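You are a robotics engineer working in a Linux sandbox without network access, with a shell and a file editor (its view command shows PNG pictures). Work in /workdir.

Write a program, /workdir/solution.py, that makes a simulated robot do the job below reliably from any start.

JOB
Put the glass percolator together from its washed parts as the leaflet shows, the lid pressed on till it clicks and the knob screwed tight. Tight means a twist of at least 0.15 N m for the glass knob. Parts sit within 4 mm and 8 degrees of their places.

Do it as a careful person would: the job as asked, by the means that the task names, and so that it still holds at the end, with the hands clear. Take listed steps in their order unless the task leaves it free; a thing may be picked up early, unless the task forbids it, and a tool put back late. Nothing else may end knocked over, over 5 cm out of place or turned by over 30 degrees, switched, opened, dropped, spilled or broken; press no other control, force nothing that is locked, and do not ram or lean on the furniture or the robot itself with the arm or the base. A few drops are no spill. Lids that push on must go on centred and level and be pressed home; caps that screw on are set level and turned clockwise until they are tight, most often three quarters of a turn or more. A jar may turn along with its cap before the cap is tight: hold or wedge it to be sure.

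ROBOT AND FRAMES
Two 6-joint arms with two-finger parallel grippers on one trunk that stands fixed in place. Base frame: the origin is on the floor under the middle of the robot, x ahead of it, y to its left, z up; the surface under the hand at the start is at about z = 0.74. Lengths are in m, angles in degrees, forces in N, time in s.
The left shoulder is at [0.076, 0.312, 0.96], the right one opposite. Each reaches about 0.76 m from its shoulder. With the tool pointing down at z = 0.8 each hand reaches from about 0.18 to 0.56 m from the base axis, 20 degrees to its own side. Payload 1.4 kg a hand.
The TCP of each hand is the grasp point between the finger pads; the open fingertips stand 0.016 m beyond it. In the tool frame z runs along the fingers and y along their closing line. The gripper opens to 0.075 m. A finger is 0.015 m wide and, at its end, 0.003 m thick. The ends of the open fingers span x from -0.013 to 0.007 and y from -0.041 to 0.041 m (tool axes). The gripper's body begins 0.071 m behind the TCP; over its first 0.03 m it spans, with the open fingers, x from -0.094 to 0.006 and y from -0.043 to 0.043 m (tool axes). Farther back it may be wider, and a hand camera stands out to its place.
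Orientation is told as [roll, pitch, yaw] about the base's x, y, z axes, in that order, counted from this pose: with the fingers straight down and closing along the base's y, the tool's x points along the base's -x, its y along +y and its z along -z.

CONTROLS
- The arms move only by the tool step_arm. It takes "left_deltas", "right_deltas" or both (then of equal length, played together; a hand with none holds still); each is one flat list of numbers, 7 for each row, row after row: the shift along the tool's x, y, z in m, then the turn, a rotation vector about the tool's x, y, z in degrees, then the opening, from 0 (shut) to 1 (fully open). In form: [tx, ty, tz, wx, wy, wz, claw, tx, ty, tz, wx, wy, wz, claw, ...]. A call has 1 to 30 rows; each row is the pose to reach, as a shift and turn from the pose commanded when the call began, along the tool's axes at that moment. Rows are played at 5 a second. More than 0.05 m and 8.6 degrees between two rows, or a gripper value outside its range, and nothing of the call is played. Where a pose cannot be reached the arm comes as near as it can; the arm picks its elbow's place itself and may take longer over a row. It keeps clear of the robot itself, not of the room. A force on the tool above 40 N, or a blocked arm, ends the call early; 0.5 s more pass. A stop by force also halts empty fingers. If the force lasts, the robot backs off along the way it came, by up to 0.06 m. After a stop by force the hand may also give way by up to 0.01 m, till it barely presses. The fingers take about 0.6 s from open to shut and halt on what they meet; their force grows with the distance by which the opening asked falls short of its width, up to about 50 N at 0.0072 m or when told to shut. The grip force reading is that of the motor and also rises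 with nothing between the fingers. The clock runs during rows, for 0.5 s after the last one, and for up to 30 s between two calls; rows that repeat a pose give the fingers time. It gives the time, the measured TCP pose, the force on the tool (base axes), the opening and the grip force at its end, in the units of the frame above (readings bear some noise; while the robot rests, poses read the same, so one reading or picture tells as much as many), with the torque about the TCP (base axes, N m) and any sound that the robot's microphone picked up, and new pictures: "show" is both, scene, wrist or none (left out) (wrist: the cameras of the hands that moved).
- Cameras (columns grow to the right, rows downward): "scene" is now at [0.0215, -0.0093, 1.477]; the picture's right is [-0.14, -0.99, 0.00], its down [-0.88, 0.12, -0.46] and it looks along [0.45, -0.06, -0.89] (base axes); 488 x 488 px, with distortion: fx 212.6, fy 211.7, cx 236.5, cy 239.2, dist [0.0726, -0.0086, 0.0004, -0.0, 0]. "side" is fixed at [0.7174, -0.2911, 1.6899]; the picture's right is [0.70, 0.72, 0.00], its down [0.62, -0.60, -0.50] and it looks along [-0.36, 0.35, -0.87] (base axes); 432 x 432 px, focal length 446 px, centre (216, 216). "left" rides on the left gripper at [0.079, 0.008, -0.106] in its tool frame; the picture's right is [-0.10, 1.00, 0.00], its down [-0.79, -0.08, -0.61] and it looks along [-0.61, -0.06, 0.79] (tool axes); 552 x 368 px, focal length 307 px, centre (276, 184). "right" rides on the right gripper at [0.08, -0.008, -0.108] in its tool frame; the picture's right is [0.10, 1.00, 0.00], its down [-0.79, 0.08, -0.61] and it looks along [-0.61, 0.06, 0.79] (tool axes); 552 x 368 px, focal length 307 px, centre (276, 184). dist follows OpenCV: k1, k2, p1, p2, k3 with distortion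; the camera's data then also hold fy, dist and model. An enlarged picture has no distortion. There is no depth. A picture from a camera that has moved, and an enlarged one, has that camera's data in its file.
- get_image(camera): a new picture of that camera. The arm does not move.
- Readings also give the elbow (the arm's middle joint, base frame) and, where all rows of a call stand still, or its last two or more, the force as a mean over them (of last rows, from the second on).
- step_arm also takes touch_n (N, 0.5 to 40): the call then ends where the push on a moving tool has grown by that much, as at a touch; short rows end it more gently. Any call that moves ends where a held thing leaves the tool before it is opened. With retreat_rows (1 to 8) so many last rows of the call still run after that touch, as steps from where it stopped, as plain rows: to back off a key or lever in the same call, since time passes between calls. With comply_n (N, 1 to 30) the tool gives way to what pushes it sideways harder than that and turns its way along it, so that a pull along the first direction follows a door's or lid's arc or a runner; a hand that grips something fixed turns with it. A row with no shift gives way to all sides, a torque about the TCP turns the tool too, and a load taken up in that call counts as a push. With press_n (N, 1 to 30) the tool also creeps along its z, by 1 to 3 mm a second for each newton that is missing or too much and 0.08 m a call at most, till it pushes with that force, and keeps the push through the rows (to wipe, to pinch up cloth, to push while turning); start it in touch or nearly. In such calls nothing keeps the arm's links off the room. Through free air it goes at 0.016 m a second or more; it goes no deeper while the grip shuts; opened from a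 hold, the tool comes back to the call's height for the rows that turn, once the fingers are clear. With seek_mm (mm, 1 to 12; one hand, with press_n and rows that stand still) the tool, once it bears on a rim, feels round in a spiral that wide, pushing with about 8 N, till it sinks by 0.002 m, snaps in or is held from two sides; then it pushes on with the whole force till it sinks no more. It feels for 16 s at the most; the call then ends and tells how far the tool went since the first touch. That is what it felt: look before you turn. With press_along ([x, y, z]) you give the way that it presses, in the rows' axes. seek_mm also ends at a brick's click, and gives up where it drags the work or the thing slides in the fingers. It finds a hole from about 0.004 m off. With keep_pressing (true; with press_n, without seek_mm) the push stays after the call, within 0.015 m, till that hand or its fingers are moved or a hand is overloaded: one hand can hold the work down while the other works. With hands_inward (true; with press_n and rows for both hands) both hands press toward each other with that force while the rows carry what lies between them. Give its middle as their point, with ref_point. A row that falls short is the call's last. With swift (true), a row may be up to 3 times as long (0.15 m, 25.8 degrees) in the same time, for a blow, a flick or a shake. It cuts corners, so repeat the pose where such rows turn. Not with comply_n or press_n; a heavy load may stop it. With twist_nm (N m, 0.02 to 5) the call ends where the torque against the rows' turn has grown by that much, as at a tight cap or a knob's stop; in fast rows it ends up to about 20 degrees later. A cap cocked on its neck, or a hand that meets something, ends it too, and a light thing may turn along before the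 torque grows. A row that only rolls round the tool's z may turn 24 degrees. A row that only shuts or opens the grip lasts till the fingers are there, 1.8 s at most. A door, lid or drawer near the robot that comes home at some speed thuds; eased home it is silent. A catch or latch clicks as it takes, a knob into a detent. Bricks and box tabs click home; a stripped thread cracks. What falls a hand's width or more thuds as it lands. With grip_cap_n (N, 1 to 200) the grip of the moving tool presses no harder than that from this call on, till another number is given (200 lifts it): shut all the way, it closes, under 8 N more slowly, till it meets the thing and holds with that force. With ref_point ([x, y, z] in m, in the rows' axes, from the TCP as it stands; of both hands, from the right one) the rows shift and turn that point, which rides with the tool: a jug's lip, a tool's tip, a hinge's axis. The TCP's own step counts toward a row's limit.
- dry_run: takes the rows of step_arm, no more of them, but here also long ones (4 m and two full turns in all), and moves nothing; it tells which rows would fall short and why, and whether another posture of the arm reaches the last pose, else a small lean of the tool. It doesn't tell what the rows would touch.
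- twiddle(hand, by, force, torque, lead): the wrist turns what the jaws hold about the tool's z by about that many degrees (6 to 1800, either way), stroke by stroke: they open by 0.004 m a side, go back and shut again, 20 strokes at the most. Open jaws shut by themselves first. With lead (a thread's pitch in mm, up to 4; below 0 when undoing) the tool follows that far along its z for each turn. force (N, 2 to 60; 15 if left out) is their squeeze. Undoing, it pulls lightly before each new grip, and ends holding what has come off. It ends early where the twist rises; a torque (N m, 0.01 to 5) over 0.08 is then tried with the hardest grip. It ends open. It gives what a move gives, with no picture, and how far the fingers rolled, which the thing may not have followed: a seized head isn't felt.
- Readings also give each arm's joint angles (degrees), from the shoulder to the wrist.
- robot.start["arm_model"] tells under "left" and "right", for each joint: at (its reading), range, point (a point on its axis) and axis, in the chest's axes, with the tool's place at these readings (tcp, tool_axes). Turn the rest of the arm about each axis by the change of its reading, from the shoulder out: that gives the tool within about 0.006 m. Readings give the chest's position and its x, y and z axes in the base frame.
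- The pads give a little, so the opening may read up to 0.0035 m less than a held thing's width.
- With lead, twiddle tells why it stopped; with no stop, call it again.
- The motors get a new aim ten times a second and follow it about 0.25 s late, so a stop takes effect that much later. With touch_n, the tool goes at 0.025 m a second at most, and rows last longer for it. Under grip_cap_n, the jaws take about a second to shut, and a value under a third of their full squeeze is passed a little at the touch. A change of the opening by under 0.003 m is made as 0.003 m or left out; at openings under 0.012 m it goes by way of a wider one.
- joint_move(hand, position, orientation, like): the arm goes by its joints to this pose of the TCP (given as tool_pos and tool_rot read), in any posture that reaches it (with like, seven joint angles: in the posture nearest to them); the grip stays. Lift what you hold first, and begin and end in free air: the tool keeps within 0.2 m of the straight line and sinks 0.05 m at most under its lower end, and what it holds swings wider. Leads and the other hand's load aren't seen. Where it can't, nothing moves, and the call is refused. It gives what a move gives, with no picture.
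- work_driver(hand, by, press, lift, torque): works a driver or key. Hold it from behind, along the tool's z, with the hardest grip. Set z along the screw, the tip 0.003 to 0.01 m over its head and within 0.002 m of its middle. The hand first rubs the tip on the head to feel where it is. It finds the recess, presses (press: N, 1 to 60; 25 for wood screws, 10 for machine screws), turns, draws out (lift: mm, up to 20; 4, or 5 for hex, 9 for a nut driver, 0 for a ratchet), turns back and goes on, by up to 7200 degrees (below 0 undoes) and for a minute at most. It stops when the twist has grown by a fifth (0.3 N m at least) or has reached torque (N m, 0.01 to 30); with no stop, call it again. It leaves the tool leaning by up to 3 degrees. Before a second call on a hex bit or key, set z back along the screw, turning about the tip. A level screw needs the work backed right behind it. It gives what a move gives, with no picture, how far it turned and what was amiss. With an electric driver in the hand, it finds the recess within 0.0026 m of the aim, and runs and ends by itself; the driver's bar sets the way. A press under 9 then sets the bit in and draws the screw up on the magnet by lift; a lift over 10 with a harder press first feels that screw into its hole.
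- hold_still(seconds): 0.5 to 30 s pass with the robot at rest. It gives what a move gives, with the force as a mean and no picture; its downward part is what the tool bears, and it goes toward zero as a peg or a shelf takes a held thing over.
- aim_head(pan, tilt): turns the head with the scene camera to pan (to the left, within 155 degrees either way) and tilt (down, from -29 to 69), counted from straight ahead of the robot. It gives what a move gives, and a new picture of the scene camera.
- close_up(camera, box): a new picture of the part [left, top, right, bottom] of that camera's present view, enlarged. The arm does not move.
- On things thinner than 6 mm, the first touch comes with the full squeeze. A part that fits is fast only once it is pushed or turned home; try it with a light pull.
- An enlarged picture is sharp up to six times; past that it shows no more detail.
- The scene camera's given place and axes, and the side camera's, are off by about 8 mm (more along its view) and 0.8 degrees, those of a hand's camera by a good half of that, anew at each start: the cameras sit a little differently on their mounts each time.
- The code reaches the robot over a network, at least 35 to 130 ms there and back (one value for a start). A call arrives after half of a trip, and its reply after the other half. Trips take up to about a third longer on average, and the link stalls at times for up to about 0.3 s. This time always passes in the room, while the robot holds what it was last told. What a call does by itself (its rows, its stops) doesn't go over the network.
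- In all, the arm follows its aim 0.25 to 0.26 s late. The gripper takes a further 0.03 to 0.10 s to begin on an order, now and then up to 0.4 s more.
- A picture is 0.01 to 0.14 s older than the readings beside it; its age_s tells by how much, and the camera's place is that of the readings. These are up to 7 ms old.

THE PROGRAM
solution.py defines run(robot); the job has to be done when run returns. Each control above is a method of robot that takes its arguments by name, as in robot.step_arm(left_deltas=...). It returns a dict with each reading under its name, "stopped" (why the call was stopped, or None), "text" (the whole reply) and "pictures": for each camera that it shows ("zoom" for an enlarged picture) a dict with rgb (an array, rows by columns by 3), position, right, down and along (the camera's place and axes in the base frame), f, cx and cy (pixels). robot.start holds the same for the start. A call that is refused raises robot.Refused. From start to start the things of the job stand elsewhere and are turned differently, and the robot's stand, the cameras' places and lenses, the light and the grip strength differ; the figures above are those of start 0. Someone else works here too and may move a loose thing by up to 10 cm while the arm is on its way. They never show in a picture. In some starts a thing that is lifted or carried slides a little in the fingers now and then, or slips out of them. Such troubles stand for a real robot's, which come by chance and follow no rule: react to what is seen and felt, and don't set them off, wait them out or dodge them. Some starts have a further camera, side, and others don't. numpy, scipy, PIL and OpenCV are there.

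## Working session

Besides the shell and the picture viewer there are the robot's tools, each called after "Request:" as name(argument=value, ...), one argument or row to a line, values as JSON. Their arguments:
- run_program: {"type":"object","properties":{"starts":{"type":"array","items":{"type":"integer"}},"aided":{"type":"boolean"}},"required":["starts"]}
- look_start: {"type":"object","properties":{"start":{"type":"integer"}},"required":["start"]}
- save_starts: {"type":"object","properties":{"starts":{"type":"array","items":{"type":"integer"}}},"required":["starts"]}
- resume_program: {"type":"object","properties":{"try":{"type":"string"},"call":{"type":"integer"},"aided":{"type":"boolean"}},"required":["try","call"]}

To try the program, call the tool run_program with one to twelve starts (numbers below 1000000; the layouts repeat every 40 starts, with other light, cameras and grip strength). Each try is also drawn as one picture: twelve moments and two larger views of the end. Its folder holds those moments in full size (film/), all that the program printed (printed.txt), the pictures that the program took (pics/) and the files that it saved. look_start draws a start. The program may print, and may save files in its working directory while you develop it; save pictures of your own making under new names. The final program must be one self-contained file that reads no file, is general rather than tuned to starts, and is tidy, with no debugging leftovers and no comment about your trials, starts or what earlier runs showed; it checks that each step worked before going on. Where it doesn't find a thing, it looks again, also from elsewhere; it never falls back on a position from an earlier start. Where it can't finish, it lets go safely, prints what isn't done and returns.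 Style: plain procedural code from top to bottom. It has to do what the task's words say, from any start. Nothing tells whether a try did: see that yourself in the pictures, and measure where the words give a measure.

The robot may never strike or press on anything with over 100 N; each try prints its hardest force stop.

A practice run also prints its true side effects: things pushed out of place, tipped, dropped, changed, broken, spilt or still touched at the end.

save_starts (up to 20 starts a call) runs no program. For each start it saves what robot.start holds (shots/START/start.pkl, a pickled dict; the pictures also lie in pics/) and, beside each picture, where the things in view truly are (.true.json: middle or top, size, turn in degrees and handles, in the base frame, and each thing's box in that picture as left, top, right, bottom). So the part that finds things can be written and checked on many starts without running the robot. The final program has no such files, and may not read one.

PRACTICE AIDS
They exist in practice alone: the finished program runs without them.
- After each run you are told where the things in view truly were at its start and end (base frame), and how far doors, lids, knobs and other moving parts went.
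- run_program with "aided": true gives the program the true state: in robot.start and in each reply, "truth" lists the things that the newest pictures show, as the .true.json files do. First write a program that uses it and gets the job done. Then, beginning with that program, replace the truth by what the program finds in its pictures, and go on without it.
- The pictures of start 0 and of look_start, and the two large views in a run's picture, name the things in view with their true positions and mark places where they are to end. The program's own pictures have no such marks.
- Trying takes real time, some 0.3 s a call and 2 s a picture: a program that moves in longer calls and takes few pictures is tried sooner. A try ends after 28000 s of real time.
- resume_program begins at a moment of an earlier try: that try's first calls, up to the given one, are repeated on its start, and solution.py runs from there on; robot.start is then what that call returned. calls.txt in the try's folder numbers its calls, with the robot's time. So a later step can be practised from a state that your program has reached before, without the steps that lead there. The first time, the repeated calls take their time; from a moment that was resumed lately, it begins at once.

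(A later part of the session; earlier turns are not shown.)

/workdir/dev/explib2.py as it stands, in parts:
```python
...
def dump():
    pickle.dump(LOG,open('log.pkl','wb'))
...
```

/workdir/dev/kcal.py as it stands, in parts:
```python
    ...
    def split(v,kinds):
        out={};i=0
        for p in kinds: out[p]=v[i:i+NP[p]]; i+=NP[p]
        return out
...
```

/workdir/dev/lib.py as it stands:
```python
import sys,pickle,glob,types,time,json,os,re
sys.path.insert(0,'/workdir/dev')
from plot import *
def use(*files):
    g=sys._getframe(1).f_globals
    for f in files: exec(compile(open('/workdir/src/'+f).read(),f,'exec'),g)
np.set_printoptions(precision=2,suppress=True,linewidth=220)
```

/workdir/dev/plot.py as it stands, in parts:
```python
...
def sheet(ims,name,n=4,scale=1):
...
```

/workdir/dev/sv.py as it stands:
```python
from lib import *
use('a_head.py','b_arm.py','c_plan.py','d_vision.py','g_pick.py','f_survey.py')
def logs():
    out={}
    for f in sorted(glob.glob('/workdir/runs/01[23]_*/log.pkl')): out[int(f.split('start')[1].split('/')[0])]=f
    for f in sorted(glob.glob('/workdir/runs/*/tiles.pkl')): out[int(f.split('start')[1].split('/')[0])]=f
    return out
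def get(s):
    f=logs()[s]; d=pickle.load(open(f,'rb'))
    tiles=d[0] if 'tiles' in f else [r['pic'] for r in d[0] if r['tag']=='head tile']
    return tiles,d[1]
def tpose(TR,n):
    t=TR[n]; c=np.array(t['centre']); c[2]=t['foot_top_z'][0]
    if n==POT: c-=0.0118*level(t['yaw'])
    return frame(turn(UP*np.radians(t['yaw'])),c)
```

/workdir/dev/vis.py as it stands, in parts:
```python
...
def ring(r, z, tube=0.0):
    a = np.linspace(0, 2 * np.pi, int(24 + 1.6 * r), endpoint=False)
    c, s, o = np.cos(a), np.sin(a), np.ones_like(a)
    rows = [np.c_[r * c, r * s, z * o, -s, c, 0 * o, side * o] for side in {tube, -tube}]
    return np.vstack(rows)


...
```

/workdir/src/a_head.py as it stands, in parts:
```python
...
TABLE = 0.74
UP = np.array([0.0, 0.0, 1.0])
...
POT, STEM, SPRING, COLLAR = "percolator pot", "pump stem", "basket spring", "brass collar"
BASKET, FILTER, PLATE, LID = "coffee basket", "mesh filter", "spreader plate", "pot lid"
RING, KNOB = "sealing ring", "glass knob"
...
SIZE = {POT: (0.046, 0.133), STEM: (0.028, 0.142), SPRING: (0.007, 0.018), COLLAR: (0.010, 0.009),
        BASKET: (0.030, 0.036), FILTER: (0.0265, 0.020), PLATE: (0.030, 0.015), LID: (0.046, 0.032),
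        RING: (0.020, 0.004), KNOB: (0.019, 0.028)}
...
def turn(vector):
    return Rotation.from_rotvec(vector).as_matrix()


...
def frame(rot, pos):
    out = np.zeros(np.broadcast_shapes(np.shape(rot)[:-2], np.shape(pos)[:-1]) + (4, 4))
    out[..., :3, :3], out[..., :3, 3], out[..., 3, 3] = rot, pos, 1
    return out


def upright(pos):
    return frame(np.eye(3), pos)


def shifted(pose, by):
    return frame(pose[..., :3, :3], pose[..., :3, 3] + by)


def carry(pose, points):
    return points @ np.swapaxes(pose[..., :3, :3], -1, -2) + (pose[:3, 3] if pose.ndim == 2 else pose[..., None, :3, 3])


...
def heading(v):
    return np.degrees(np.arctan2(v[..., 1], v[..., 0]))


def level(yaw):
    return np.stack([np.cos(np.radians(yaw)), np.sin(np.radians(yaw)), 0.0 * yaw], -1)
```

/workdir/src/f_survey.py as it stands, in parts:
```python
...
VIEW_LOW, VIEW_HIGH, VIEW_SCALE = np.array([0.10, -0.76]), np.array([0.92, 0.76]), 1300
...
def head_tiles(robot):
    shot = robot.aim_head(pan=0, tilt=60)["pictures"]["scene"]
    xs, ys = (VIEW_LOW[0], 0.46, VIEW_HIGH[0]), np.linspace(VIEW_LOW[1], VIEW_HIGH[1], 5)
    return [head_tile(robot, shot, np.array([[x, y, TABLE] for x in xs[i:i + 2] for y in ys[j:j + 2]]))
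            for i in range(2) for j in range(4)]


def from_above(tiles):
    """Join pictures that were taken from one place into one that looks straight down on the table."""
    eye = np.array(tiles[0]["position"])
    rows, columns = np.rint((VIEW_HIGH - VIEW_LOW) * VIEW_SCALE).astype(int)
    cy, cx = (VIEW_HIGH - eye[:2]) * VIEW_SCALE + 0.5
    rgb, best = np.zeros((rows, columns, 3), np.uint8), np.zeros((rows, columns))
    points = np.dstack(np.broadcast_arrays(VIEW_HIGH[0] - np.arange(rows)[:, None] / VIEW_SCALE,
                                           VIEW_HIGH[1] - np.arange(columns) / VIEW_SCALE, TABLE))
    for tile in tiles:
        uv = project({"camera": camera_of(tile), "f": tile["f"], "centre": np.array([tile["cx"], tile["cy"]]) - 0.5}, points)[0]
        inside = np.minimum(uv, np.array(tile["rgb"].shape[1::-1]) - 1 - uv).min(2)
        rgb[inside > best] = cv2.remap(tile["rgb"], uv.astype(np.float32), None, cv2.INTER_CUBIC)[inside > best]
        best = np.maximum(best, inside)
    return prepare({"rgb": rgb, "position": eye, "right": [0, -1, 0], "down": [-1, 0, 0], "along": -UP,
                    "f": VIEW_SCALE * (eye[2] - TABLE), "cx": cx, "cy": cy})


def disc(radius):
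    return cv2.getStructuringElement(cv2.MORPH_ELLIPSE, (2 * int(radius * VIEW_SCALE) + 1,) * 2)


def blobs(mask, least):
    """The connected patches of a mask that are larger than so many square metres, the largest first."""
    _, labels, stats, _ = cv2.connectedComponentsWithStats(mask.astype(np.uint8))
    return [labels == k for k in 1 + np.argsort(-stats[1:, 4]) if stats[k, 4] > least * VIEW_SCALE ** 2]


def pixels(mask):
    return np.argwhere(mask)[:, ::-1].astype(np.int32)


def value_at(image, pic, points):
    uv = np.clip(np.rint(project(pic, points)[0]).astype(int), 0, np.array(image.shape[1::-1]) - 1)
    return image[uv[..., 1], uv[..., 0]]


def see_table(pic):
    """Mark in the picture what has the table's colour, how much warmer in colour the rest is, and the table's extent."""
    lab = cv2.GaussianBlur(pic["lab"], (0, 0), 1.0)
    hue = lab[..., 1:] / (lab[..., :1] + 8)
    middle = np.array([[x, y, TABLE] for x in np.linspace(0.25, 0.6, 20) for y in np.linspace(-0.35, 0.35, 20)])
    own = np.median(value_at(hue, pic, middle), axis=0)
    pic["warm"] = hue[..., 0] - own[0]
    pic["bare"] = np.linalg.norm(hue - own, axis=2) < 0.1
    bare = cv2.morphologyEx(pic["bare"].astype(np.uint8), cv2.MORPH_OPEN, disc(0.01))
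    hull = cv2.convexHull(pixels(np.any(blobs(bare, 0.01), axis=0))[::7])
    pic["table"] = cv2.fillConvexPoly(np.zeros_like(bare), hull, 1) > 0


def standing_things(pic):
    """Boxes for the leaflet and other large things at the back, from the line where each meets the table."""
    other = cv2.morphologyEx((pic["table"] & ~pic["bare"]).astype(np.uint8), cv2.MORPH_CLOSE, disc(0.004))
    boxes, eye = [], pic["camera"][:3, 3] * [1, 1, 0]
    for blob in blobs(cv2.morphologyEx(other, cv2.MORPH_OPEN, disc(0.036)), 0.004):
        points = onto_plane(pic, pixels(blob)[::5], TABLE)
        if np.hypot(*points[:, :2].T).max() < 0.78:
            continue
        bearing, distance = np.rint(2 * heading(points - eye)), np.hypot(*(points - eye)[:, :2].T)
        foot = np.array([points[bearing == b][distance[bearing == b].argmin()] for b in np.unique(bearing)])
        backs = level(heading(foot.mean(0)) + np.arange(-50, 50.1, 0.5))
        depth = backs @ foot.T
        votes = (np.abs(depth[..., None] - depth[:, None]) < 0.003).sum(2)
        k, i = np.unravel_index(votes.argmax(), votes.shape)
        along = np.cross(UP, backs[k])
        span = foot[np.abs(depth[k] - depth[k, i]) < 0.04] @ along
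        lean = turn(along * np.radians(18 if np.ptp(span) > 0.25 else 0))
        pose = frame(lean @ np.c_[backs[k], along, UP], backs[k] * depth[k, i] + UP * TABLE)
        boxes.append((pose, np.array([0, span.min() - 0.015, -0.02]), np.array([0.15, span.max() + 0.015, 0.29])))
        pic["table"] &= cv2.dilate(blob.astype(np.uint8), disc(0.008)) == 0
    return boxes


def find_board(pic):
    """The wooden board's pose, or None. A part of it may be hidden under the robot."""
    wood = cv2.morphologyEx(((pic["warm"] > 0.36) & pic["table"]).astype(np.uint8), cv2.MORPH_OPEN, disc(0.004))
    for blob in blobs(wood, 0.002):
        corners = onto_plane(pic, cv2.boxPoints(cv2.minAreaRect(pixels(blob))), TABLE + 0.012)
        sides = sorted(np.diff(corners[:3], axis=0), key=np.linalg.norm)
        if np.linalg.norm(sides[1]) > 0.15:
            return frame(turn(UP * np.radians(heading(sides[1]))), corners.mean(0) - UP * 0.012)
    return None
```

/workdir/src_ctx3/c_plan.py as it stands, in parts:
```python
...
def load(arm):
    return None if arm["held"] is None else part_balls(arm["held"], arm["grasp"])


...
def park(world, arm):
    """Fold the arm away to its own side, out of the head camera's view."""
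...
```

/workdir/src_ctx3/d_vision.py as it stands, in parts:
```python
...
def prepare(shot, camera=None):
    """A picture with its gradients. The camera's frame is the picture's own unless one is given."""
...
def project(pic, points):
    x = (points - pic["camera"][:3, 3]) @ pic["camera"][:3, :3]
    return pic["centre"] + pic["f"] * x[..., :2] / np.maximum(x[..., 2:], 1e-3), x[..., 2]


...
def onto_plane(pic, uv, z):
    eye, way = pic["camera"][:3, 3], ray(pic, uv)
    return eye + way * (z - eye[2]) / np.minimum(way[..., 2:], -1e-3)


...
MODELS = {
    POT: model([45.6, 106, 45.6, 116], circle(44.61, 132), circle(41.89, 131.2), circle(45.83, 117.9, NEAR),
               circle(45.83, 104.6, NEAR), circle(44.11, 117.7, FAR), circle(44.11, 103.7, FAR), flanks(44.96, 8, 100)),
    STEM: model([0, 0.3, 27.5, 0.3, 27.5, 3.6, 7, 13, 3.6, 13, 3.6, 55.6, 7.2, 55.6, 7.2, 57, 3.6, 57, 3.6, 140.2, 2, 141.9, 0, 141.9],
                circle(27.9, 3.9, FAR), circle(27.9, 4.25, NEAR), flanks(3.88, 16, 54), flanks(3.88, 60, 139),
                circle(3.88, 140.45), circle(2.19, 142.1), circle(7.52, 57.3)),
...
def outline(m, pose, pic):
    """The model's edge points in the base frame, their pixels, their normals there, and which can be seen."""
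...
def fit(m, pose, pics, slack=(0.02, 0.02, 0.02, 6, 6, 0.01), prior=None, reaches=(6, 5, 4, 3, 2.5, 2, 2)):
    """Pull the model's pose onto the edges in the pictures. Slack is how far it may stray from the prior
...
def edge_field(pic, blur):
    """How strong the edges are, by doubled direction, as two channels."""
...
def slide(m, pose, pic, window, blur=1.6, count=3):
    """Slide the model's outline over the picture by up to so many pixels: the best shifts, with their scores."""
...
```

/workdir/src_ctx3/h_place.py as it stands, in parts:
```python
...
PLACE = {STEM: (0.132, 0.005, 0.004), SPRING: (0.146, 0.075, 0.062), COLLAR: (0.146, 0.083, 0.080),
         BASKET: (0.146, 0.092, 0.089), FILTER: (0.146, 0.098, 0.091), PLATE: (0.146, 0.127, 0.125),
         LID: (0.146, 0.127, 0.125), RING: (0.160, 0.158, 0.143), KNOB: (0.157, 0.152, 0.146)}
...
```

View /workdir/tmp/a.png

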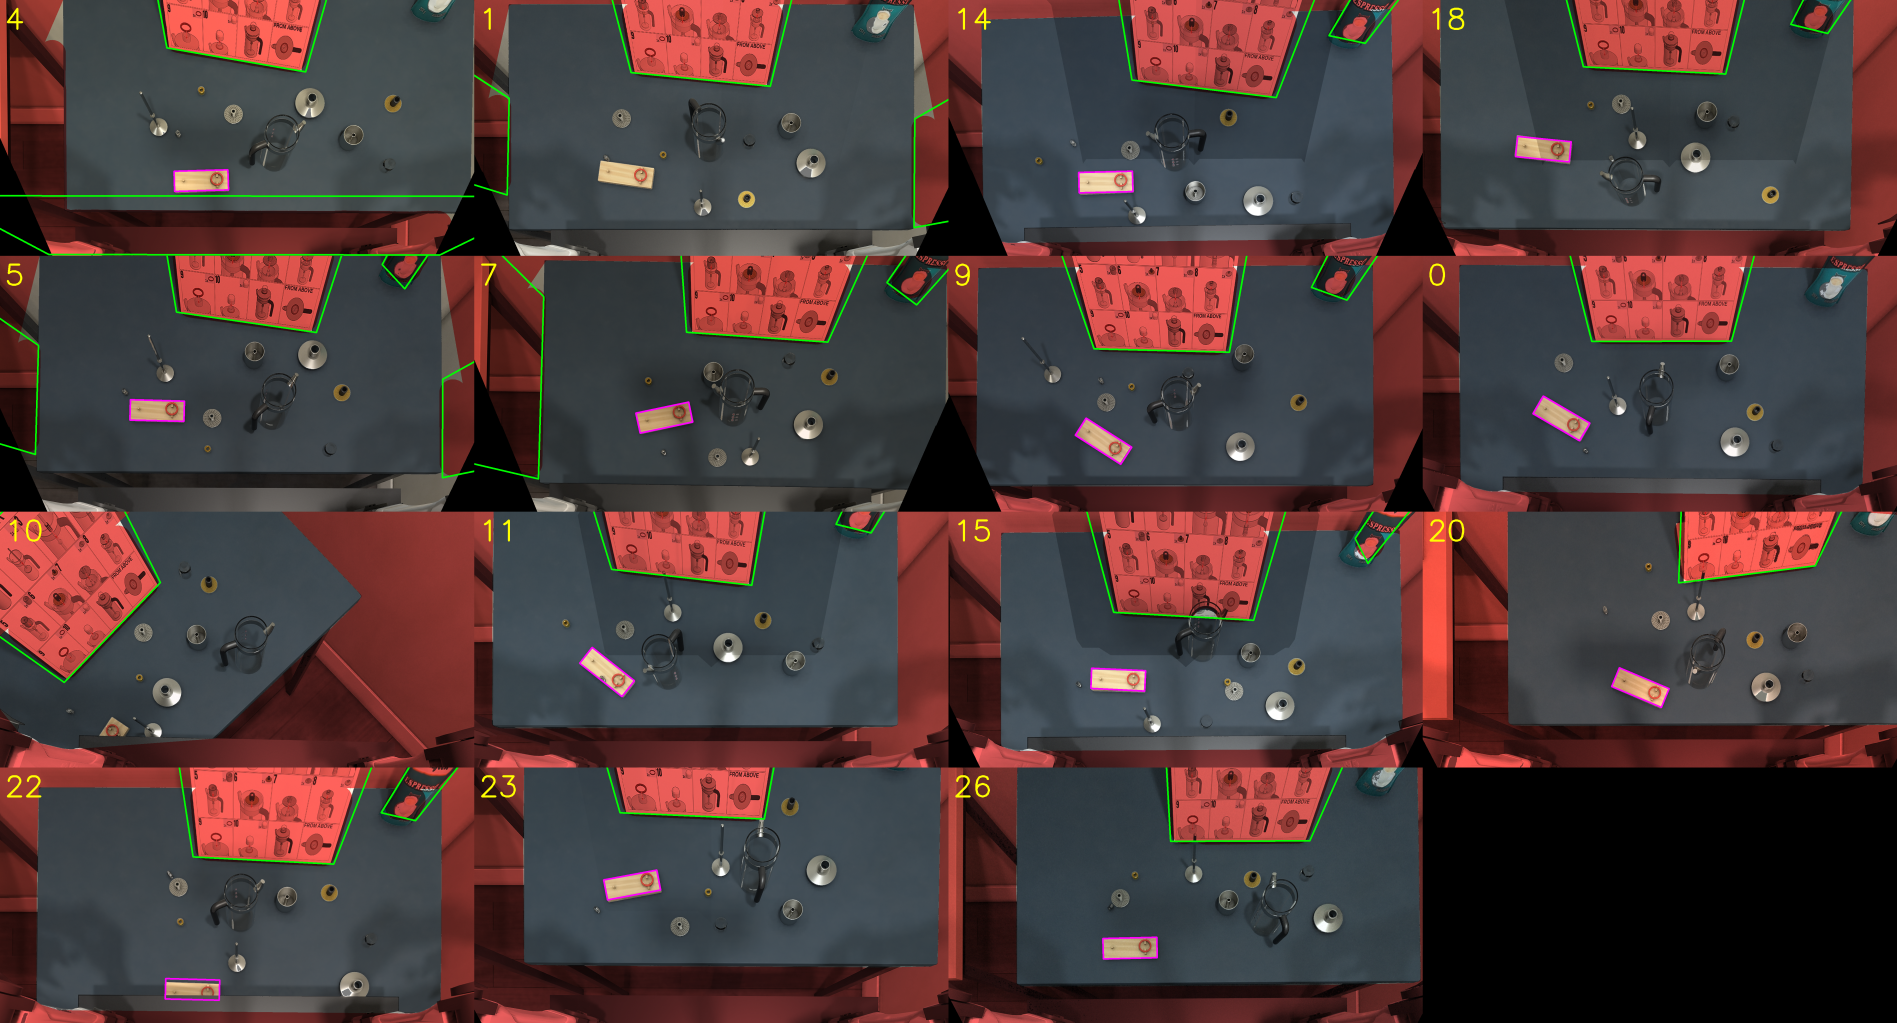

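```bash
cd /workdir; python3 - <<'E'
p='/workdir/src/f_survey.py'; s=open(p).read()
a=s.index('def see_table'); b=s.index('def standing_things')
s=s[:a]+'''def see_table(pic):
    """Mark in the picture what has the table's colour, how much warmer in colour the rest is, and the table's extent."""
    lab = cv2.GaussianBlur(pic["lab"], (0, 0), 1.0)
    hue = lab[..., 1:] / (lab[..., :1] + 8)
    middle = np.array([[x, y, TABLE] for x in np.linspace(0.2, 0.6, 20) for y in np.linspace(-0.45, 0.45, 20)])
    samples = value_at(hue, pic, middle)[value_at(pic["free"], pic, middle)]
    alike = (np.linalg.norm(samples[:, None] - samples, axis=2) < 0.04) * np.linalg.norm(samples, axis=1)
    own = np.median(samples[alike[alike.sum(1).argmax()] > 0], axis=0)
    pic["warm"] = hue[..., 0] - own[0]
    pic["bare"] = pic["free"] & (np.linalg.norm(hue - own, axis=2) < max(0.45 * np.linalg.norm(own), 0.04))
    bare = cv2.morphologyEx(pic["bare"].astype(np.uint8), cv2.MORPH_OPEN, disc(0.006))
    patches = blobs(bare, 0.004)
    hull = cv2.convexHull(pixels(patches[0])[::7]) if patches else np.zeros((3, 2), np.int32)
    pic["table"] = cv2.fillConvexPoly(np.zeros_like(bare), hull, 1) > 0


'''+s[b:]
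s=s.replace('''    return prepare({"rgb": rgb, "position": eye, "right": [0, -1, 0], "down": [-1, 0, 0], "along": -UP,
                    "f": VIEW_SCALE * (eye[2] - TABLE), "cx": cx, "cy": cy})
''','''    pic = prepare({"rgb": rgb, "position": eye, "right": [0, -1, 0], "down": [-1, 0, 0], "along": -UP,
                   "f": VIEW_SCALE * (eye[2] - TABLE), "cx": cx, "cy": cy})
    pic["free"] = best > 3
    pic["grain"] = float(np.median(np.hypot(pic["gx"], pic["gy"])[pic["free"]][::7].sum(1))) * 0.7
    see_table(pic)
    return pic
''')
s=s.replace('pic["warm"] > 0.36','pic["warm"] > 0.27')
s+='''

def rests_on(world, name, at):
    """The height of what a part at this point stands on: the table, the board, or the board's blocks for the ring."""
    if "board" not in world:
        return TABLE
    x, y, _ = np.abs(carry(np.linalg.inv(world["board"]), at))
    if name == RING and np.hypot(x - 0.05, y) < 0.014:
        return TABLE + 0.020
    return TABLE + 0.012 * (x < 0.085 and y < 0.032)


def candidates(world, pic, name, count):
    """Places in the picture where the upright part's edges fit, each with its score."""
    m, found = MODELS[name], []
    step = 0.07 if SIZE[name][1] > 0.1 else 0.13
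    for x in np.arange(VIEW_LOW[0] + step / 2, VIEW_HIGH[0] - 0.06, step):
        for y in np.arange(VIEW_LOW[1] + step / 2, VIEW_HIGH[1], step):
            middle = np.array([x, y, TABLE + 0.015 * (name == RING)])
            if value_at(pic["table"], pic, middle + step / 2 * level(np.arange(0, 360, 45))).any():
                scale = project(pic, middle + UP * m["at"][:, 2].mean())[1] / pic["f"]
                for score, shift in slide(m, upright(middle), pic, int(step / 2 / scale) + 3, 1.3):
                    found.append((score, middle + pic["camera"][:3, :2] @ shift * scale))
    out = []
    for _, at in sorted(found, key=lambda x: -x[0]):
        if len(out) < count and value_at(pic["table"], pic, at) and all(np.linalg.norm(at - other) > 0.004 for _, other in out):
            pose, score, _ = fit(m, upright(at), [pic], (0.01, 0.01, 0.008, 0.7, 0.7, 0.01), reaches=(4, 3, 2, 2))
            uv = project(pic, pose[:3, 3])[0]
            out.append((score, onto_plane(pic, uv, rests_on(world, name, onto_plane(pic, uv, TABLE + 0.01)))))
    return sorted(out, key=lambda x: -x[0])
'''
open(p,'w').write(s)
E
cat > dev/o4.py <<'E'
from sv import *
for s in (list(map(int,sys.argv[1:])) or logs()):
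    tiles,TR=get(s); p=from_above(tiles); t=time.time(); boxes=standing_things(p); b=find_board(p); w={} if b is None else {'board':b}
    row=[]
    for n in SIZE:
        c=candidates(w,p,n,10); tp=tpose(TR,n)[:3,3]
        good=[sc for sc,at in c if np.linalg.norm(at-tp)<(0.03 if n!=SPRING else 0.025)]; bad=[(sc,at) for sc,at in c if np.linalg.norm(at-tp)>=0.03]
        near=min(TR,key=lambda k:np.linalg.norm((tpose(TR,k)[:3,3]-bad[0][1])[:2])) if bad else '-'
        if bad and np.linalg.norm((tpose(TR,near)[:3,3]-bad[0][1])[:2])>0.06: near='- ---'
        row.append('%s %2.0f/%2.0f%s'%(n.split()[1][:3],100*max(good+[0]),100*bad[0][0] if bad else 0,near.split()[-1][:2]))
    print('%2d'%s,len(boxes),b is not None,'%.0fs'%(time.time()-t),'g%.1f'%p['grain'],' | '.join(row))
E
python3 dev/o4.py
```

```text
 4 2 True 4s g0.5 pot 71/19-- | ste 70/29-- | spr 40/32ba | col 80/46pl | bas 86/39pl | fil 92/38pl | pla 74/45ba | lid 72/29-- | rin 85/38kn | kno 56/37ri
 1 2 True 4s g0.7 pot  0/72-- | ste 67/20-- | spr 34/32co | col 83/47fi | bas 86/38pl | fil 94/39pl | pla 75/42ba | lid 76/30po | rin 88/41kn | kno 57/34ri
14 2 True 5s g0.6 pot 70/23li | ste 59/25ba | spr 29/25pl | col 83/41pl | bas 75/32st | fil 94/36pl | pla 74/41ba | lid 81/27-- | rin 90/50li | kno 57/36fi
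18 2 True 5s g0.9 pot 64/17-- | ste 61/28fi | spr 28/28ba | col 79/39fi | bas 81/33pl | fil 93/34pl | pla 64/41ba | lid 73/30po | rin 78/35kn | kno 45/31ri
 5 2 True 5s g0.6 pot 73/18-- | ste 68/20-- | spr 37/38co | col 87/41pl | bas 88/37pl | fil 97/44pl | pla 81/44ba | lid 70/28po | rin 82/39kn | kno 61/43fi
 7 2 True 4s g0.5 pot 76/17-- | ste 66/28-- | spr 40/34-- | col 81/49-- | bas 84/38-- | fil 93/35-- | pla  0/74-- | lid 74/28po | rin 83/35li | kno 57/39ri
 9 2 True 4s g0.6 pot 72/21-- | ste 69/20pl | spr 43/29ba | col 80/39pl | bas 84/30pl | fil 94/42pl | pla 77/36ba | lid 76/30-- | rin 88/43kn | kno 47/47ri
 0 2 True 5s g0.8 pot 69/19li | ste 63/16fi | spr 38/26ba | col  0/40pl | bas 80/33pl | fil 88/37pl | pla 69/42ba | lid 74/27-- | rin 88/35kn | kno 51/34fi
10 1 False 4s g0.8 pot 76/16-- | ste 54/19-- | spr 32/29co | col 77/39fi | bas 82/32pl | fil 89/40pl | pla 74/41ba | lid 71/33-- | rin 68/37li | kno 56/35fi
11 2 True 5s g0.6 pot 69/18-- | ste 47/23-- | spr 37/23pl | col 78/45pl | bas 79/34pl | fil 93/36pl | pla 71/42ba | lid 70/26po | rin 83/32kn | kno 50/35fi
15 2 True 5s g0.8 pot 71/17li | ste 65/30ba | spr 30/34ba | col 65/27fi | bas 81/28pl | fil 90/36pl | pla 67/34ba | lid 77/28-- | rin 92/42li | kno 51/33ri
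20 2 True 4s g1.1 pot 72/17-- | ste 48/19st | spr 37/28po | col 77/43pl | bas 82/36pl | fil 96/43pl | pla 77/43ba | lid 72/31-- | rin 87/35li | kno 44/39ri
22 2 True 5s g0.5 pot 71/18-- | ste 59/21-- | spr  0/29co | col 83/39pl | bas 83/36pl | fil 92/38pl | pla 72/31ba | lid 65/27-- | rin 56/44li | kno 41/36fi
23 1 True 5s g0.5 pot 57/22-- | ste 68/37fi | spr 34/30pl | col 82/47pl | bas 86/38pl | fil 80/35pl | pla 67/34st | lid 72/29-- | rin 72/49kn | kno 54/38ri
26 2 True 5s g1.4 pot 69/13-- | ste 61/29ba | spr  0/32ba | col 74/34pl | bas 79/30pl | fil 91/33pl | pla 68/39ba | lid 65/30-- | rin 81/32li | kno 42/40ri
```

```bash
cd /workdir; cat >> src/f_survey.py <<'E'


def handle_points(yaws):
    """Points along the pot's handle, for each way that it may point."""
    path = np.array([[0.052, 0.111], [0.062, 0.112], [0.072, 0.108], [0.079, 0.098], [0.082, 0.085], [0.082, 0.07], [0.081, 0.055]])
    return level(yaws)[..., None, :] * path[:, :1] + UP * path[:, 1:]


def with_handle(pic, at):
    """The pot's pose, with x toward its black handle."""
    yaws = np.arange(0, 360, 3.0)
    light = value_at(cv2.blur(pic["lab"][..., 0], (7, 7)), pic, at + handle_points(yaws)).mean(1)
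    return frame(turn(UP * np.radians(yaws[light.argmin()])), at)


def covered(pic, name, pose):
    """Where the part covers the picture. The pot's glass covers nothing."""
    mask = np.zeros(pic["free"].shape, np.uint8)
    edge = np.rint(outline(MODELS[name], pose, pic)[1]).astype(np.int32)
    height = MODELS[name]["at"][:, 2]
    if name == POT:
        handle = np.rint(project(pic, carry(pose, handle_points(np.array([0.0, 180.0]))))[0]).astype(np.int32)
        cv2.polylines(mask, [handle[0], handle[1, :2]], False, 1, 28)
        mask[tuple(np.clip(edge[height > 0.1, ::-1], 0, np.array(mask.shape) - 1).T)] = 1
        return cv2.dilate(mask, disc(0.004)) > 0
    for piece in (edge[height < 0.02], edge[height > 0.015]) if name == STEM else (edge,):
        cv2.fillConvexPoly(mask, cv2.convexHull(piece), 1)
    return cv2.dilate(mask, disc(0.0016)) > 0


def lying(name, middle, yaw):
    """The pose of a part that lies on its side with its middle over that point."""
    radius, height = SIZE[name]
    return frame(np.c_[-UP, level(yaw + 90), level(yaw)], middle + UP * (radius - 0.0005) - level(yaw) * height / 2)


def find_spring(world, pic, taken):
    """The spring is too fine for a search by its edges alone, so it is looked for among the busy spots that are left."""
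    busy = np.linalg.norm(edge_field(pic, 0.7), axis=2) * ~taken * (cv2.erode(pic["table"].astype(np.uint8), disc(0.006)) > 0)
    dark = np.maximum(1 - pic["lab"][..., 0] / (cv2.medianBlur(pic["lab"][..., 0].astype(np.uint8), 41) + 1.0), 0)
    busy = cv2.GaussianBlur(busy * dark, (0, 0), 5)
    v, u = np.nonzero((busy >= cv2.dilate(busy, np.ones((21, 21)))) & (busy > 0.01))
    m, found = MODELS[SPRING], []
    for k in np.argsort(-busy[v, u])[:6]:
        at = onto_plane(pic, [u[k], v[k]], TABLE + 0.009)
        at[2] = rests_on(world, SPRING, at)
        for guess in [upright(at)] + [lying(SPRING, at, yaw) for yaw in range(0, 180, 15)]:
            for spin in (0, 120, 240):
                pose = guess @ frame(turn(UP * np.radians(spin)), np.zeros(3))
                for score, shift in slide(m, pose, pic, 6, 0.7, 1):
                    found.append((score, shifted(pose, pic["camera"][:3, :2] @ shift / VIEW_SCALE), busy[v[k], u[k]]))
    found.sort(key=lambda x: -x[0])
    return found


SEEN = {POT: 0.4, STEM: 0.36, COLLAR: 0.52, BASKET: 0.5, FILTER: 0.55, PLATE: 0.5, LID: 0.45, RING: 0.5, KNOB: 0.3}


def find_parts(world, pic, names):
    """Give each of these parts the best place in the picture that no surer part has taken."""
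    places = [(score / SEEN[name], name, at) for name in names if name != SPRING for score, at in candidates(world, pic, name, 8)]
    found = {name: pose for name, pose in world["parts"].items() if name not in names}
    taken = np.zeros(pic["free"].shape, bool)
    for name, pose in found.items():
        taken |= covered(pic, name, pose)
    for sureness, name, at in sorted(places, key=lambda x: -x[0]):
        if sureness < 1 or name in found:
            continue
        apart = all(np.hypot(*(at - pose[:3, 3])[:2]) > max(SIZE[name][0], SIZE[other][0]) for other, pose in found.items())
        pose = with_handle(pic, at) if name == POT else upright(at)
        own = covered(pic, name, pose)
        if apart and (name == POT or taken[own].mean() < 0.6):
            found[name], taken = pose, taken | own
    return found, taken
E
cat > dev/o5.py <<'E'
from sv import *
ims=[]
for s in (list(map(int,sys.argv[1:])) or logs()):
    tiles,TR=get(s); p=from_above(tiles); t=time.time(); boxes=standing_things(p); b=find_board(p); w={'parts':{}} if b is None else {'board':b,'parts':{}}
    f,taken=find_parts(w,p,list(SIZE)); sp=find_spring(w,p,taken)
    d={n:(f[n]-tpose(TR,n))[:3,3]*1000 for n in f}; med=np.median(list(d.values()),0)
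    tp=np.array(TR[SPRING]['centre'])+med/1000
    row=[]; 
    for sc,pose,bz in sp:
        mid=carry(pose,UP*0.009); key=(round(bz,4),pose[2,2]>0.9)
        if key not in [r[0] for r in row]: row.append((key,'%s%s %.2f b%.2f'%('*' if np.linalg.norm(mid-tp)<0.012 else '', 'U' if key[1] else 'L',sc,bz)))
    print('%2d'%s,'%.0fs'%(time.time()-t),'missing',[n for n in SIZE if n not in f and n!=SPRING],'med',med[:2].round(),'off',{n.split()[1]:(v-med).round() for n,v in d.items() if np.abs(v-med).max()>7},'h %d'%((heading(f[POT][:3,0])-TR[POT]['yaw']+180)%360-180),[r[1] for r in row[:5]])
    uv=project(p,tp)[0].astype(int); ims.append(cv2.resize(p['rgb'][uv[1]-30:uv[1]+30,uv[0]-30:uv[0]+30],None,fx=3,fy=3,interpolation=cv2.INTER_CUBIC))
sheet(ims,'/workdir/tmp/a.png',8,1)
E
python3 dev/o5.py
```

```text
 4 5s missing [] med [7. 0.] off {} h -7 ['L 0.56 b0.18', 'L 0.39 b0.18', 'L 0.38 b0.20', 'L 0.35 b0.21', 'L 0.32 b0.18']
 1 6s missing [] med [-3. -1.] off {'pot': array([-69., -34.,   0.])} h 3 ['L 0.42 b0.15', 'L 0.41 b0.15', 'L 0.40 b0.15', 'L 0.39 b0.15', '*U 0.31 b0.21']
14 6s missing [] med [9. 1.] off {'knob': array([ 5., -9.,  0.]), 'collar': array([-7.,  2.,  0.])} h -1 ['L 0.59 b0.26', 'L 0.41 b0.19', 'L 0.39 b0.16', '*U 0.38 b0.15', 'L 0.36 b0.16']
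18 6s missing [] med [ 3. -5.] off {} h -3 ['*U 0.41 b0.16', 'L 0.38 b0.17', 'L 0.32 b0.13', 'L 0.31 b0.15', '*L 0.27 b0.16']
 5 6s missing [] med [-13.  -7.] off {} h -6 ['*U 0.44 b0.19', 'L 0.31 b0.17', 'L 0.31 b0.17', 'L 0.31 b0.19', 'L 0.30 b0.17']
 7 6s missing [] med [-7. -3.] off {'plate': array([ 14., -89.,   0.])} h -5 ['*U 0.52 b0.19', '*L 0.29 b0.19', 'L 0.26 b0.15', 'L 0.26 b0.16', 'L 0.23 b0.17']
 9 6s missing [] med [ -9. -12.] off {'stem': array([ -4., -10.,   0.]), 'filter': array([1., 8., 0.])} h 4 ['L 0.47 b0.13', '*U 0.42 b0.21', 'U 0.28 b0.13', 'L 0.28 b0.13', 'L 0.27 b0.13']
 0 7s missing ['brass collar'] med [18. -8.] off {} h -4 ['*U 0.55 b0.23', 'L 0.37 b0.18', '*L 0.34 b0.23', 'L 0.20 b0.17', 'U 0.19 b0.15']
10 5s missing [] med [ 6. -9.] off {'pot': array([-7.,  2.,  0.]), 'filter': array([-8., -4.,  0.]), 'ring': array([ 11.,  13., -20.])} h 4 ['L 0.53 b0.15', 'L 0.30 b0.16', '*U 0.28 b0.14', 'U 0.25 b0.14', 'L 0.24 b0.13']
11 7s missing [] med [-4.  3.] off {} h -3 ['L 0.52 b0.12', 'L 0.28 b0.14', '*U 0.27 b0.18', '*L 0.23 b0.18', 'U 0.23 b0.14']
15 7s missing [] med [ 9. -1.] off {} h 4 ['L 0.54 b0.17', '*U 0.43 b0.21', '*L 0.38 b0.21', 'L 0.37 b0.18', 'L 0.19 b0.17']
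20 6s missing [] med [ 1. -8.] off {} h 6 ['L 0.61 b0.26', '*U 0.37 b0.15', 'L 0.34 b0.19', 'L 0.33 b0.18', '*L 0.28 b0.15']
22 7s missing [] med [-0. -5.] off {} h 3 ['L 0.55 b0.15', 'L 0.44 b0.15', 'L 0.39 b0.19', '*L 0.31 b0.15', '*L 0.29 b0.15']
23 7s missing [] med [ 11. -10.] off {'lid': array([ 0., -9.,  0.]), 'filter': array([ 8., -9.,  0.])} h -3 ['L 0.54 b0.18', 'L 0.39 b0.21', 'U 0.20 b0.15', 'L 0.20 b0.15', 'U 0.16 b0.21']
26 6s missing [] med [-10.   1.] off {} h -2 ['L 0.27 b0.14', 'L 0.26 b0.16', 'L 0.26 b0.15', 'L 0.26 b0.15', 'L 0.25 b0.14']
```

View /workdir/tmp/a.png

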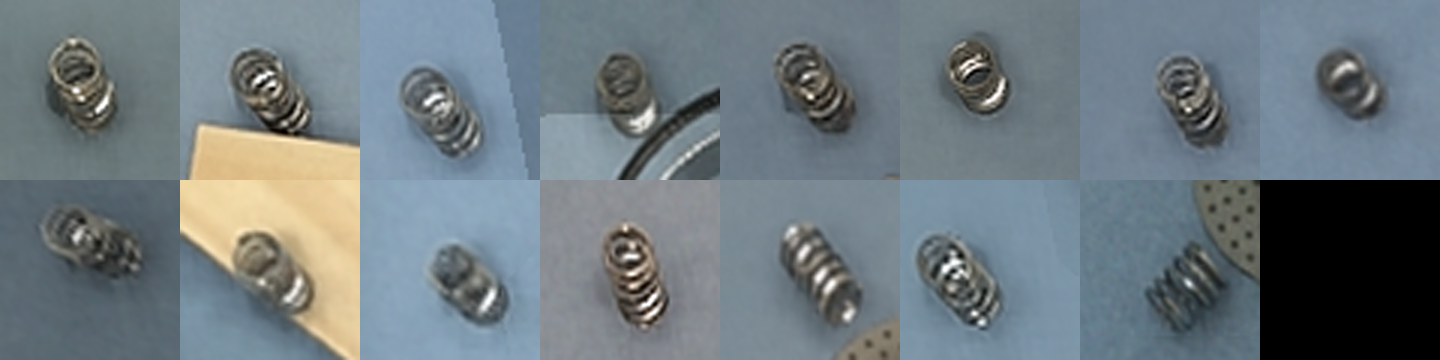

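```bash
cd /workdir; python3 - <<'E'
p='/workdir/src/f_survey.py'; s=open(p).read()
a=s.index('def find_spring'); b=s.index('SEEN = ')
s=s[:a]+'''def find_spring(world, pic, taken):
    """The spring is too fine to be found by its edges from afar. It is a small spot that is steel grey and full of edges."""
    left = ~taken & pic["table"]
    steel = left & ~pic["bare"] & (pic["warm"] > 0) & (pic["warm"] < pic["wood"] - 0.04)
    busy = left * np.minimum(np.hypot(pic["gx"][..., 0], pic["gy"][..., 0]) / (0.04 * pic["lab"][..., 0] + 3 * pic["grain"]), 1)
    core, around = disc(0.0055) / disc(0.0055).sum(), disc(0.017) / disc(0.017).sum()
    score = np.sqrt(np.prod([np.maximum(cv2.filter2D(x, -1, core) - 0.6 * cv2.filter2D(x, -1, around), 0)
                             for x in (steel.astype(np.float32), busy.astype(np.float32))], axis=0))
    v, u = np.nonzero((score >= cv2.dilate(score, disc(0.015))) & (score > 0.15))
    spots = [(score[v[k], u[k]], onto_plane(pic, [u[k], v[k]], TABLE + 0.009)) for k in np.argsort(-score[v, u])[:4]]
    return [(value, upright(np.r_[at[:2], rests_on(world, SPRING, at)])) for value, at in spots]


'''+s[b:]
s=s.replace('''    pic["warm"] = hue[..., 0] - own[0]
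''','''    pic["warm"], pic["wood"] = hue[..., 0] - own[0], 0.36
''')
open(p,'w').write(s)
E
cat > dev/o5.py <<'E'
from sv import *
for s in (list(map(int,sys.argv[1:])) or logs()):
    c='/workdir/tmp/sv%d.pkl'%s
    tiles,TR=get(s); p=from_above(tiles); t=time.time(); boxes=standing_things(p); b=find_board(p); w={'parts':{}} if b is None else {'board':b,'parts':{}}
    if not os.path.exists(c): pickle.dump(find_parts(w,p,list(SIZE)),open(c,'wb'))
    f,taken=pickle.load(open(c,'rb')); sp=find_spring(w,p,taken)
    d={n:(f[n]-tpose(TR,n))[:3,3]*1000 for n in f}; med=np.median(list(d.values()),0)
    tp=np.array(TR[SPRING]['centre'])+med/1000
    def near(x):
        k=min(TR,key=lambda k:np.hypot(*(np.array(TR[k]['centre'])+med/1000-x)[:2])); return '%s%.0f'%(k.split()[-1][:3],1000*np.hypot(*(np.array(TR[k]['centre'])+med/1000-x)[:2]))
    print('%2d'%s,['%s %.2f z%.3f'%(near(pose[:3,3]),sc,pose[2,3]) for sc,pose in sp])
E
python3 dev/o5.py
```

```text
 4 ['spr10 0.71 z0.740', 'lid67 0.66 z0.740', 'pot42 0.64 z0.740', 'pot50 0.53 z0.740']
 1 ['spr8 0.70 z0.740', 'pot73 0.63 z0.740', 'pot3 0.61 z0.740', 'lea289 0.53 z0.740']
14 ['spr7 0.72 z0.740', 'col267 0.58 z0.740', 'pot34 0.55 z0.740', 'bag185 0.55 z0.740']
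18 ['spr4 0.73 z0.740', 'pot29 0.57 z0.740', 'boa395 0.55 z0.740', 'pot41 0.50 z0.740']
 5 ['spr8 0.75 z0.740', 'lid88 0.71 z0.740', 'pot26 0.54 z0.740', 'pot55 0.53 z0.740']
 7 ['spr10 0.74 z0.740', 'pot109 0.60 z0.740', 'pot26 0.52 z0.740', 'bag183 0.51 z0.740']
 9 ['spr4 0.74 z0.740', 'pot68 0.50 z0.740', 'lea310 0.49 z0.740', 'lea285 0.49 z0.740']
 0 ['spr4 0.76 z0.740', 'bas505 0.69 z0.740', 'col209 0.57 z0.740', 'pot163 0.56 z0.740']
10 ['spr13 0.72 z0.740', 'spr182 0.59 z0.740', 'boa85 0.53 z0.740', 'lea266 0.50 z0.740']
11 ['spr9 0.66 z0.752', 'ste61 0.58 z0.740', 'pot26 0.44 z0.740', 'boa87 0.42 z0.740']
15 ['spr4 0.75 z0.740', 'lea105 0.60 z0.740', 'spr257 0.58 z0.740', 'lid242 0.56 z0.740']
20 ['spr7 0.75 z0.740', 'spr10 0.74 z0.740', 'pot38 0.65 z0.740', 'pot43 0.61 z0.740']
22 ['spr5 0.76 z0.740', 'fil435 0.65 z0.740', 'boa361 0.62 z0.740', 'lid157 0.57 z0.740']
23 ['spr12 0.73 z0.740', 'fil100 0.73 z0.740', 'pot21 0.57 z0.740', 'pot70 0.43 z0.740']
26 ['spr8 0.70 z0.740', 'ste113 0.41 z0.740', 'rin47 0.40 z0.752', 'lid277 0.38 z0.740']
```

```bash
cd /workdir; python3 - <<'E'
p='/workdir/src/f_survey.py'; s=open(p).read()
a=s.index('def find_board'); b=s.index('def rests_on')
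s=s[:a]+'''def find_board(pic):
    """The wooden board's pose, or None. A part of it may be hidden under the robot."""
    wood = cv2.morphologyEx(((pic["warm"] > 0.27) & pic["table"]).astype(np.uint8), cv2.MORPH_OPEN, disc(0.003))
    votes = (wood - 1.0 * pic["bare"])[::3, ::3].astype(np.float32)
    across = np.arange(-42, 43) * 3 / VIEW_SCALE
    offsets = np.dstack(np.broadcast_arrays(-across[:, None], -across, 0))
    best = 0.0015 * (VIEW_SCALE / 3) ** 2, None
    for yaw in np.arange(0, 180, 3.0):
        shape = (np.abs(offsets @ level(yaw)) < 0.087) & (np.abs(offsets @ level(yaw + 90)) < 0.033)
        _, score, _, uv = cv2.minMaxLoc(cv2.filter2D(votes, -1, shape.astype(np.float32), borderType=cv2.BORDER_CONSTANT))
        if score > best[0]:
            best = score, frame(turn(UP * np.radians(yaw)), onto_plane(pic, np.array(uv) * 3, TABLE + 0.011) - UP * 0.011)
    return best[1]


'''+s[b:]
s=s.replace('''def candidates(world, pic, name, count):
    """Places in the picture where the upright part's edges fit, each with its score."""
    m, found = MODELS[name], []
''','''def candidates(world, pic, name):
    """Places in the picture where the upright part's edges fit, each with its score. A closed pot is found by its lid."""
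    closed = name == POT and LID in world["stack"]
    m, lift, found = MODELS[LID if closed else name], UP * (PLACE[LID][2] if closed else 0.015 * (name == RING)), []
''')
s=s.replace('''            middle = np.array([x, y, TABLE + 0.015 * (name == RING)])
''','''            middle = np.array([x, y, TABLE])
''')
s=s.replace('''scale = project(pic, middle + UP * m["at"][:, 2].mean())[1] / pic["f"]
                for score, shift in slide(m, upright(middle), pic,''','''scale = project(pic, middle + lift + UP * m["at"][:, 2].mean())[1] / pic["f"]
                for score, shift in slide(m, upright(middle + lift), pic,''')
s=s.replace('''len(out) < count and''','''len(out) < 8 and''')
s=s.replace('''fit(m, upright(at), [pic], (0.01, 0.01, 0.008, 0.7, 0.7, 0.01), reaches=(4, 3, 2, 2))
            uv = project(pic, pose[:3, 3])[0]
            out.append((score, onto_plane(pic, uv, rests_on(world, name, onto_plane(pic, uv, TABLE + 0.01)))))
    return sorted(out, key=lambda x: -x[0])''','''fit(m, upright(at + lift), [pic], (0.01, 0.01, 0.008, 0.7, 0.7, 0.01), reaches=(4, 3, 2, 2))
            middle = m["at"][:, 2].mean() * UP
            uv, height = project(pic, carry(pose, middle))[0], middle[2] + lift[2] * closed
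            ground = rests_on(world, name, onto_plane(pic, uv, TABLE + 0.01 + height))
            out.append((score, onto_plane(pic, uv, ground + height) - UP * height))
    return out''')
s=s.replace('''    if "board" not in world:
        return TABLE''','''    if world["board"] is None or name == POT:
        return TABLE''')
a=s.index('def handle_points')
s=s[:a]+'''HANDLE = np.array([[52, 111], [62, 112], [72, 108], [79, 98], [82, 85], [82, 70], [81, 55]]) / 1000
SPOUT = np.array([[-48, 105], [-56, 118], [-64, 132]]) / 1000


def with_handle(pic, at):
    """The pot's pose, with x toward its black handle."""
    yaws = np.arange(0, 360, 3.0)
    points = at + level(yaws)[:, None] * HANDLE[:, :1] + UP * HANDLE[:, 1:]
    light = value_at(cv2.blur(pic["lab"][..., 0], (7, 7)), pic, points).mean(1)
    return frame(turn(UP * np.radians(yaws[light.argmin()])), at)


def covered(pic, name, pose):
    """How much the part covers each pixel of the picture: fully, or a little where it is the pot's glass."""
    mask = np.zeros(pic["free"].shape, np.float32)
    edge = np.rint(outline(MODELS[name], pose, pic)[1]).astype(np.int32)
    height = MODELS[name]["at"][:, 2]
    if name == POT:
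        base = project(pic, pose[:3, 3] + 0.046 * level(np.arange(0, 360, 20)))[0].astype(np.int32)
        cv2.fillConvexPoly(mask, cv2.convexHull(np.vstack([edge, base])), 0.25)
        lines = [project(pic, carry(pose, np.insert(path, 1, 0, axis=1)))[0].astype(np.int32) for path in (HANDLE, SPOUT)]
        cv2.polylines(mask, lines, False, 1, 40)
        cv2.polylines(mask, [cv2.convexHull(edge[height > 0.13])], True, 1, 10)
        return mask
    for piece in (edge[height < 0.02], edge[height > 0.015]) if name == STEM else (edge,):
        cv2.fillConvexPoly(mask, cv2.convexHull(piece), 1)
    return cv2.dilate(mask, disc(0.0016))


def find_spring(world, pic, taken):
    """The spring is too fine to be found by its edges from afar. It is a small spot that is steel grey and full of edges."""
    left = (taken < 1) & pic["table"]
    steel = left & ~pic["bare"] & (pic["warm"] > 0) & (pic["warm"] < 0.32)
    busy = left * np.minimum(np.hypot(pic["gx"][..., 0], pic["gy"][..., 0]) / (0.04 * pic["lab"][..., 0] + 3 * pic["grain"]), 1)
    core, around = disc(0.0055) / disc(0.0055).sum(), disc(0.017) / disc(0.017).sum()
    score = np.sqrt(np.prod([np.maximum(cv2.filter2D(x, -1, core) - 0.6 * cv2.filter2D(x, -1, around), 0)
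                             for x in (steel.astype(np.float32), busy.astype(np.float32))], axis=0))
    score *= (1 - taken) * cv2.erode(pic["table"].astype(np.uint8), disc(0.012))
    v, u = np.nonzero((score >= cv2.dilate(score, disc(0.012))) & (score > 0.45))
    for k in np.argsort(-score[v, u]):
        at = onto_plane(pic, [u[k], v[k]], TABLE + 0.009)
        if all(np.linalg.norm((at - other)[:2]) > 0.02 for other in world["no spring"]):
            return {SPRING: upright(np.r_[at[:2], rests_on(world, SPRING, at)])}
    return {}


SEEN = {POT: 0.35, STEM: 0.36, COLLAR: 0.52, BASKET: 0.5, FILTER: 0.55, PLATE: 0.5, LID: 0.45, RING: 0.5, KNOB: 0.3}


def find_parts(world, pic, names):
    """Give each of these parts the best place in the picture that no surer part has taken."""
    places = [(np.inf, name, pose) for name, pose in world["parts"].items() if name not in names]
    for name in set(names) - {SPRING}:
        places += [(score / SEEN[name], name, upright(at)) for score, at in candidates(world, pic, name)]
    found, taken = {}, np.zeros(pic["free"].shape, np.float32)
    for sureness, name, pose in sorted(places, key=lambda x: -x[0] - 10 * (x[1] == POT and x[0] > 1.3)):
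        if sureness < 1 or name in found:
            continue
        pose = with_handle(pic, pose[:3, 3]) if name == POT and name in names else pose
        own = covered(pic, name, pose)
        apart = all(np.hypot(*(pose - place)[:2, 3]) > max(SIZE[name][0], SIZE[other][0]) for other, place in found.items())
        if sureness == np.inf or apart and taken[own > 0].mean() < 0.7:
            found[name], taken = pose, np.maximum(taken, own)
            for part, place in world["stack"].items() if name == POT else ():
                taken = np.maximum(taken, covered(pic, part, pose @ place))
    found.update(find_spring(world, pic, taken) if SPRING in names else {})
    return {name: found[name] for name in names if name in found}


def loose_parts(world):
    """The pot, and the parts that are neither in it nor in a hand."""
    held = [arm["held"] for arm in world["arms"].values()]
    return [name for name in SIZE if name not in world["stack"] and name not in held]


def map_table(world, pic):
    world["boxes"] = standing_things(pic)
    world["board"] = find_board(pic)
    world["parts"] = {}
    world["parts"] = find_parts(world, pic, loose_parts(world))
    world["rough"] = {SPRING}
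    grid = np.array([[x, y, TABLE] for x in np.arange(0.25, 0.6, 0.03) for y in np.arange(-0.48, 0.5, 0.03)])
    world["spots"] = grid[value_at(cv2.erode(pic["table"].astype(np.uint8), disc(0.05)), pic, grid) > 0]


def survey(world):
    """Fold the arms away and find everything on the table."""
    for arm in world["arms"].values():
        park(world, arm)
    map_table(world, from_above(head_tiles(world["robot"])))
'''
s=s.replace('''    pic["warm"], pic["wood"] = hue[..., 0] - own[0], 0.36
''','''    pic["warm"] = hue[..., 0] - own[0]
''')
open(p,'w').write(s)
E
sed -i "s/'g_pick.py','f_survey.py')/'e_eye.py','f_survey.py','g_pick.py','h_place.py')/" dev/sv.py
cat >> dev/sv.py <<'E'
def world_of(s):
    c='/workdir/tmp/w%d.pkl'%s
    if os.path.exists(c): return pickle.load(open(c,'rb'))
    tiles,TR=get(s); w={'arms':{},'stack':{},'no spring':[],'pot top':0.15}; map_table(w,from_above(tiles)); pickle.dump((w,TR),open(c,'wb')); return w,TR
E
cat > dev/o5.py <<'E'
from sv import *
os.system('rm -f /workdir/tmp/w*.pkl')
for s in (list(map(int,sys.argv[1:])) or logs()):
    t=time.time(); w,TR=world_of(s); f=w['parts']
    d={n:(f[n]-tpose(TR,n))[:3,3]*1000 for n in f}; med=np.median(list(d.values()),0); tb=tpose(TR,'draining board'); b=w['board']
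    print('%2d'%s,'%.0fs'%(time.time()-t),len(w['boxes']),len(w['spots']),'missing',[n for n in SIZE if n not in f],'med',med[:2].round(),'off',{n.split()[1]:(v-med).round() for n,v in d.items() if np.abs(v-med).max()>9},'h %d'%((heading(f[POT][:3,0])-TR[POT]['yaw']+180)%360-180),None if b is None else (((b-tb)[:2,3]*1000-med[:2]).round(),round((heading(b[:3,0])-heading(tb[:3,0])+90)%180-90)))
E
python3 dev/o5.py
```

```text
 4 8s 2 330 missing [] med [7. 0.] off {} h -7 (array([-4.,  1.]), 1)
 1 8s 2 396 missing [] med [-3. -1.] off {'pot': array([-69., -34.,   0.])} h 3 (array([-2., -0.]), -1)
14 8s 2 386 missing [] med [9. 2.] off {'knob': array([  4., -10.,   0.])} h -4 (array([-6., -1.]), 1)
18 8s 2 396 missing [] med [ 3. -5.] off {} h -3 (array([-2.,  2.]), 1)
 5 8s 2 363 missing [] med [-12.  -7.] off {} h -6 (array([-1., -1.]), -1)
 7 8s 2 396 missing [] med [-6. -2.] off {'plate': array([ 13., -90.,   0.])} h -5 (array([1., 1.]), -1)
 9 7s 2 380 missing [] med [ -9. -12.] off {'stem': array([ -5., -10.,   0.])} h 4 (array([ 1., -4.]), -1)
 0 8s 2 396 missing ['brass collar'] med [18. -8.] off {} h -4 (array([ 2., -2.]), 0)
10 6s 1 199 missing [] med [ 6. -8.] off {'spring': array([11.,  6.,  0.])} h 4 (array([8., 4.]), -3)
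11 7s 2 362 missing [] med [-4.  3.] off {} h -6 (array([-1., -2.]), -1)
15 7s 2 360 missing [] med [ 9. -1.] off {} h 4 (array([-4., -3.]), 2)
20 6s 2 310 missing [] med [ 2. -8.] off {} h 6 (array([-2., -1.]), -1)
22 7s 2 380 missing [] med [-0. -4.] off {} h 3 (array([1., 1.]), -1)
23 7s 1 297 missing [] med [11. -9.] off {'spring': array([ 2., 11.,  0.]), 'filter': array([  7., -10.,   0.]), 'lid': array([ -1., -10.,   0.])} h -3 (array([-6.,  3.]), -2)
26 7s 2 363 missing [] med [-11.   0.] off {} h -2 (array([-2., -4.]), -1)
```

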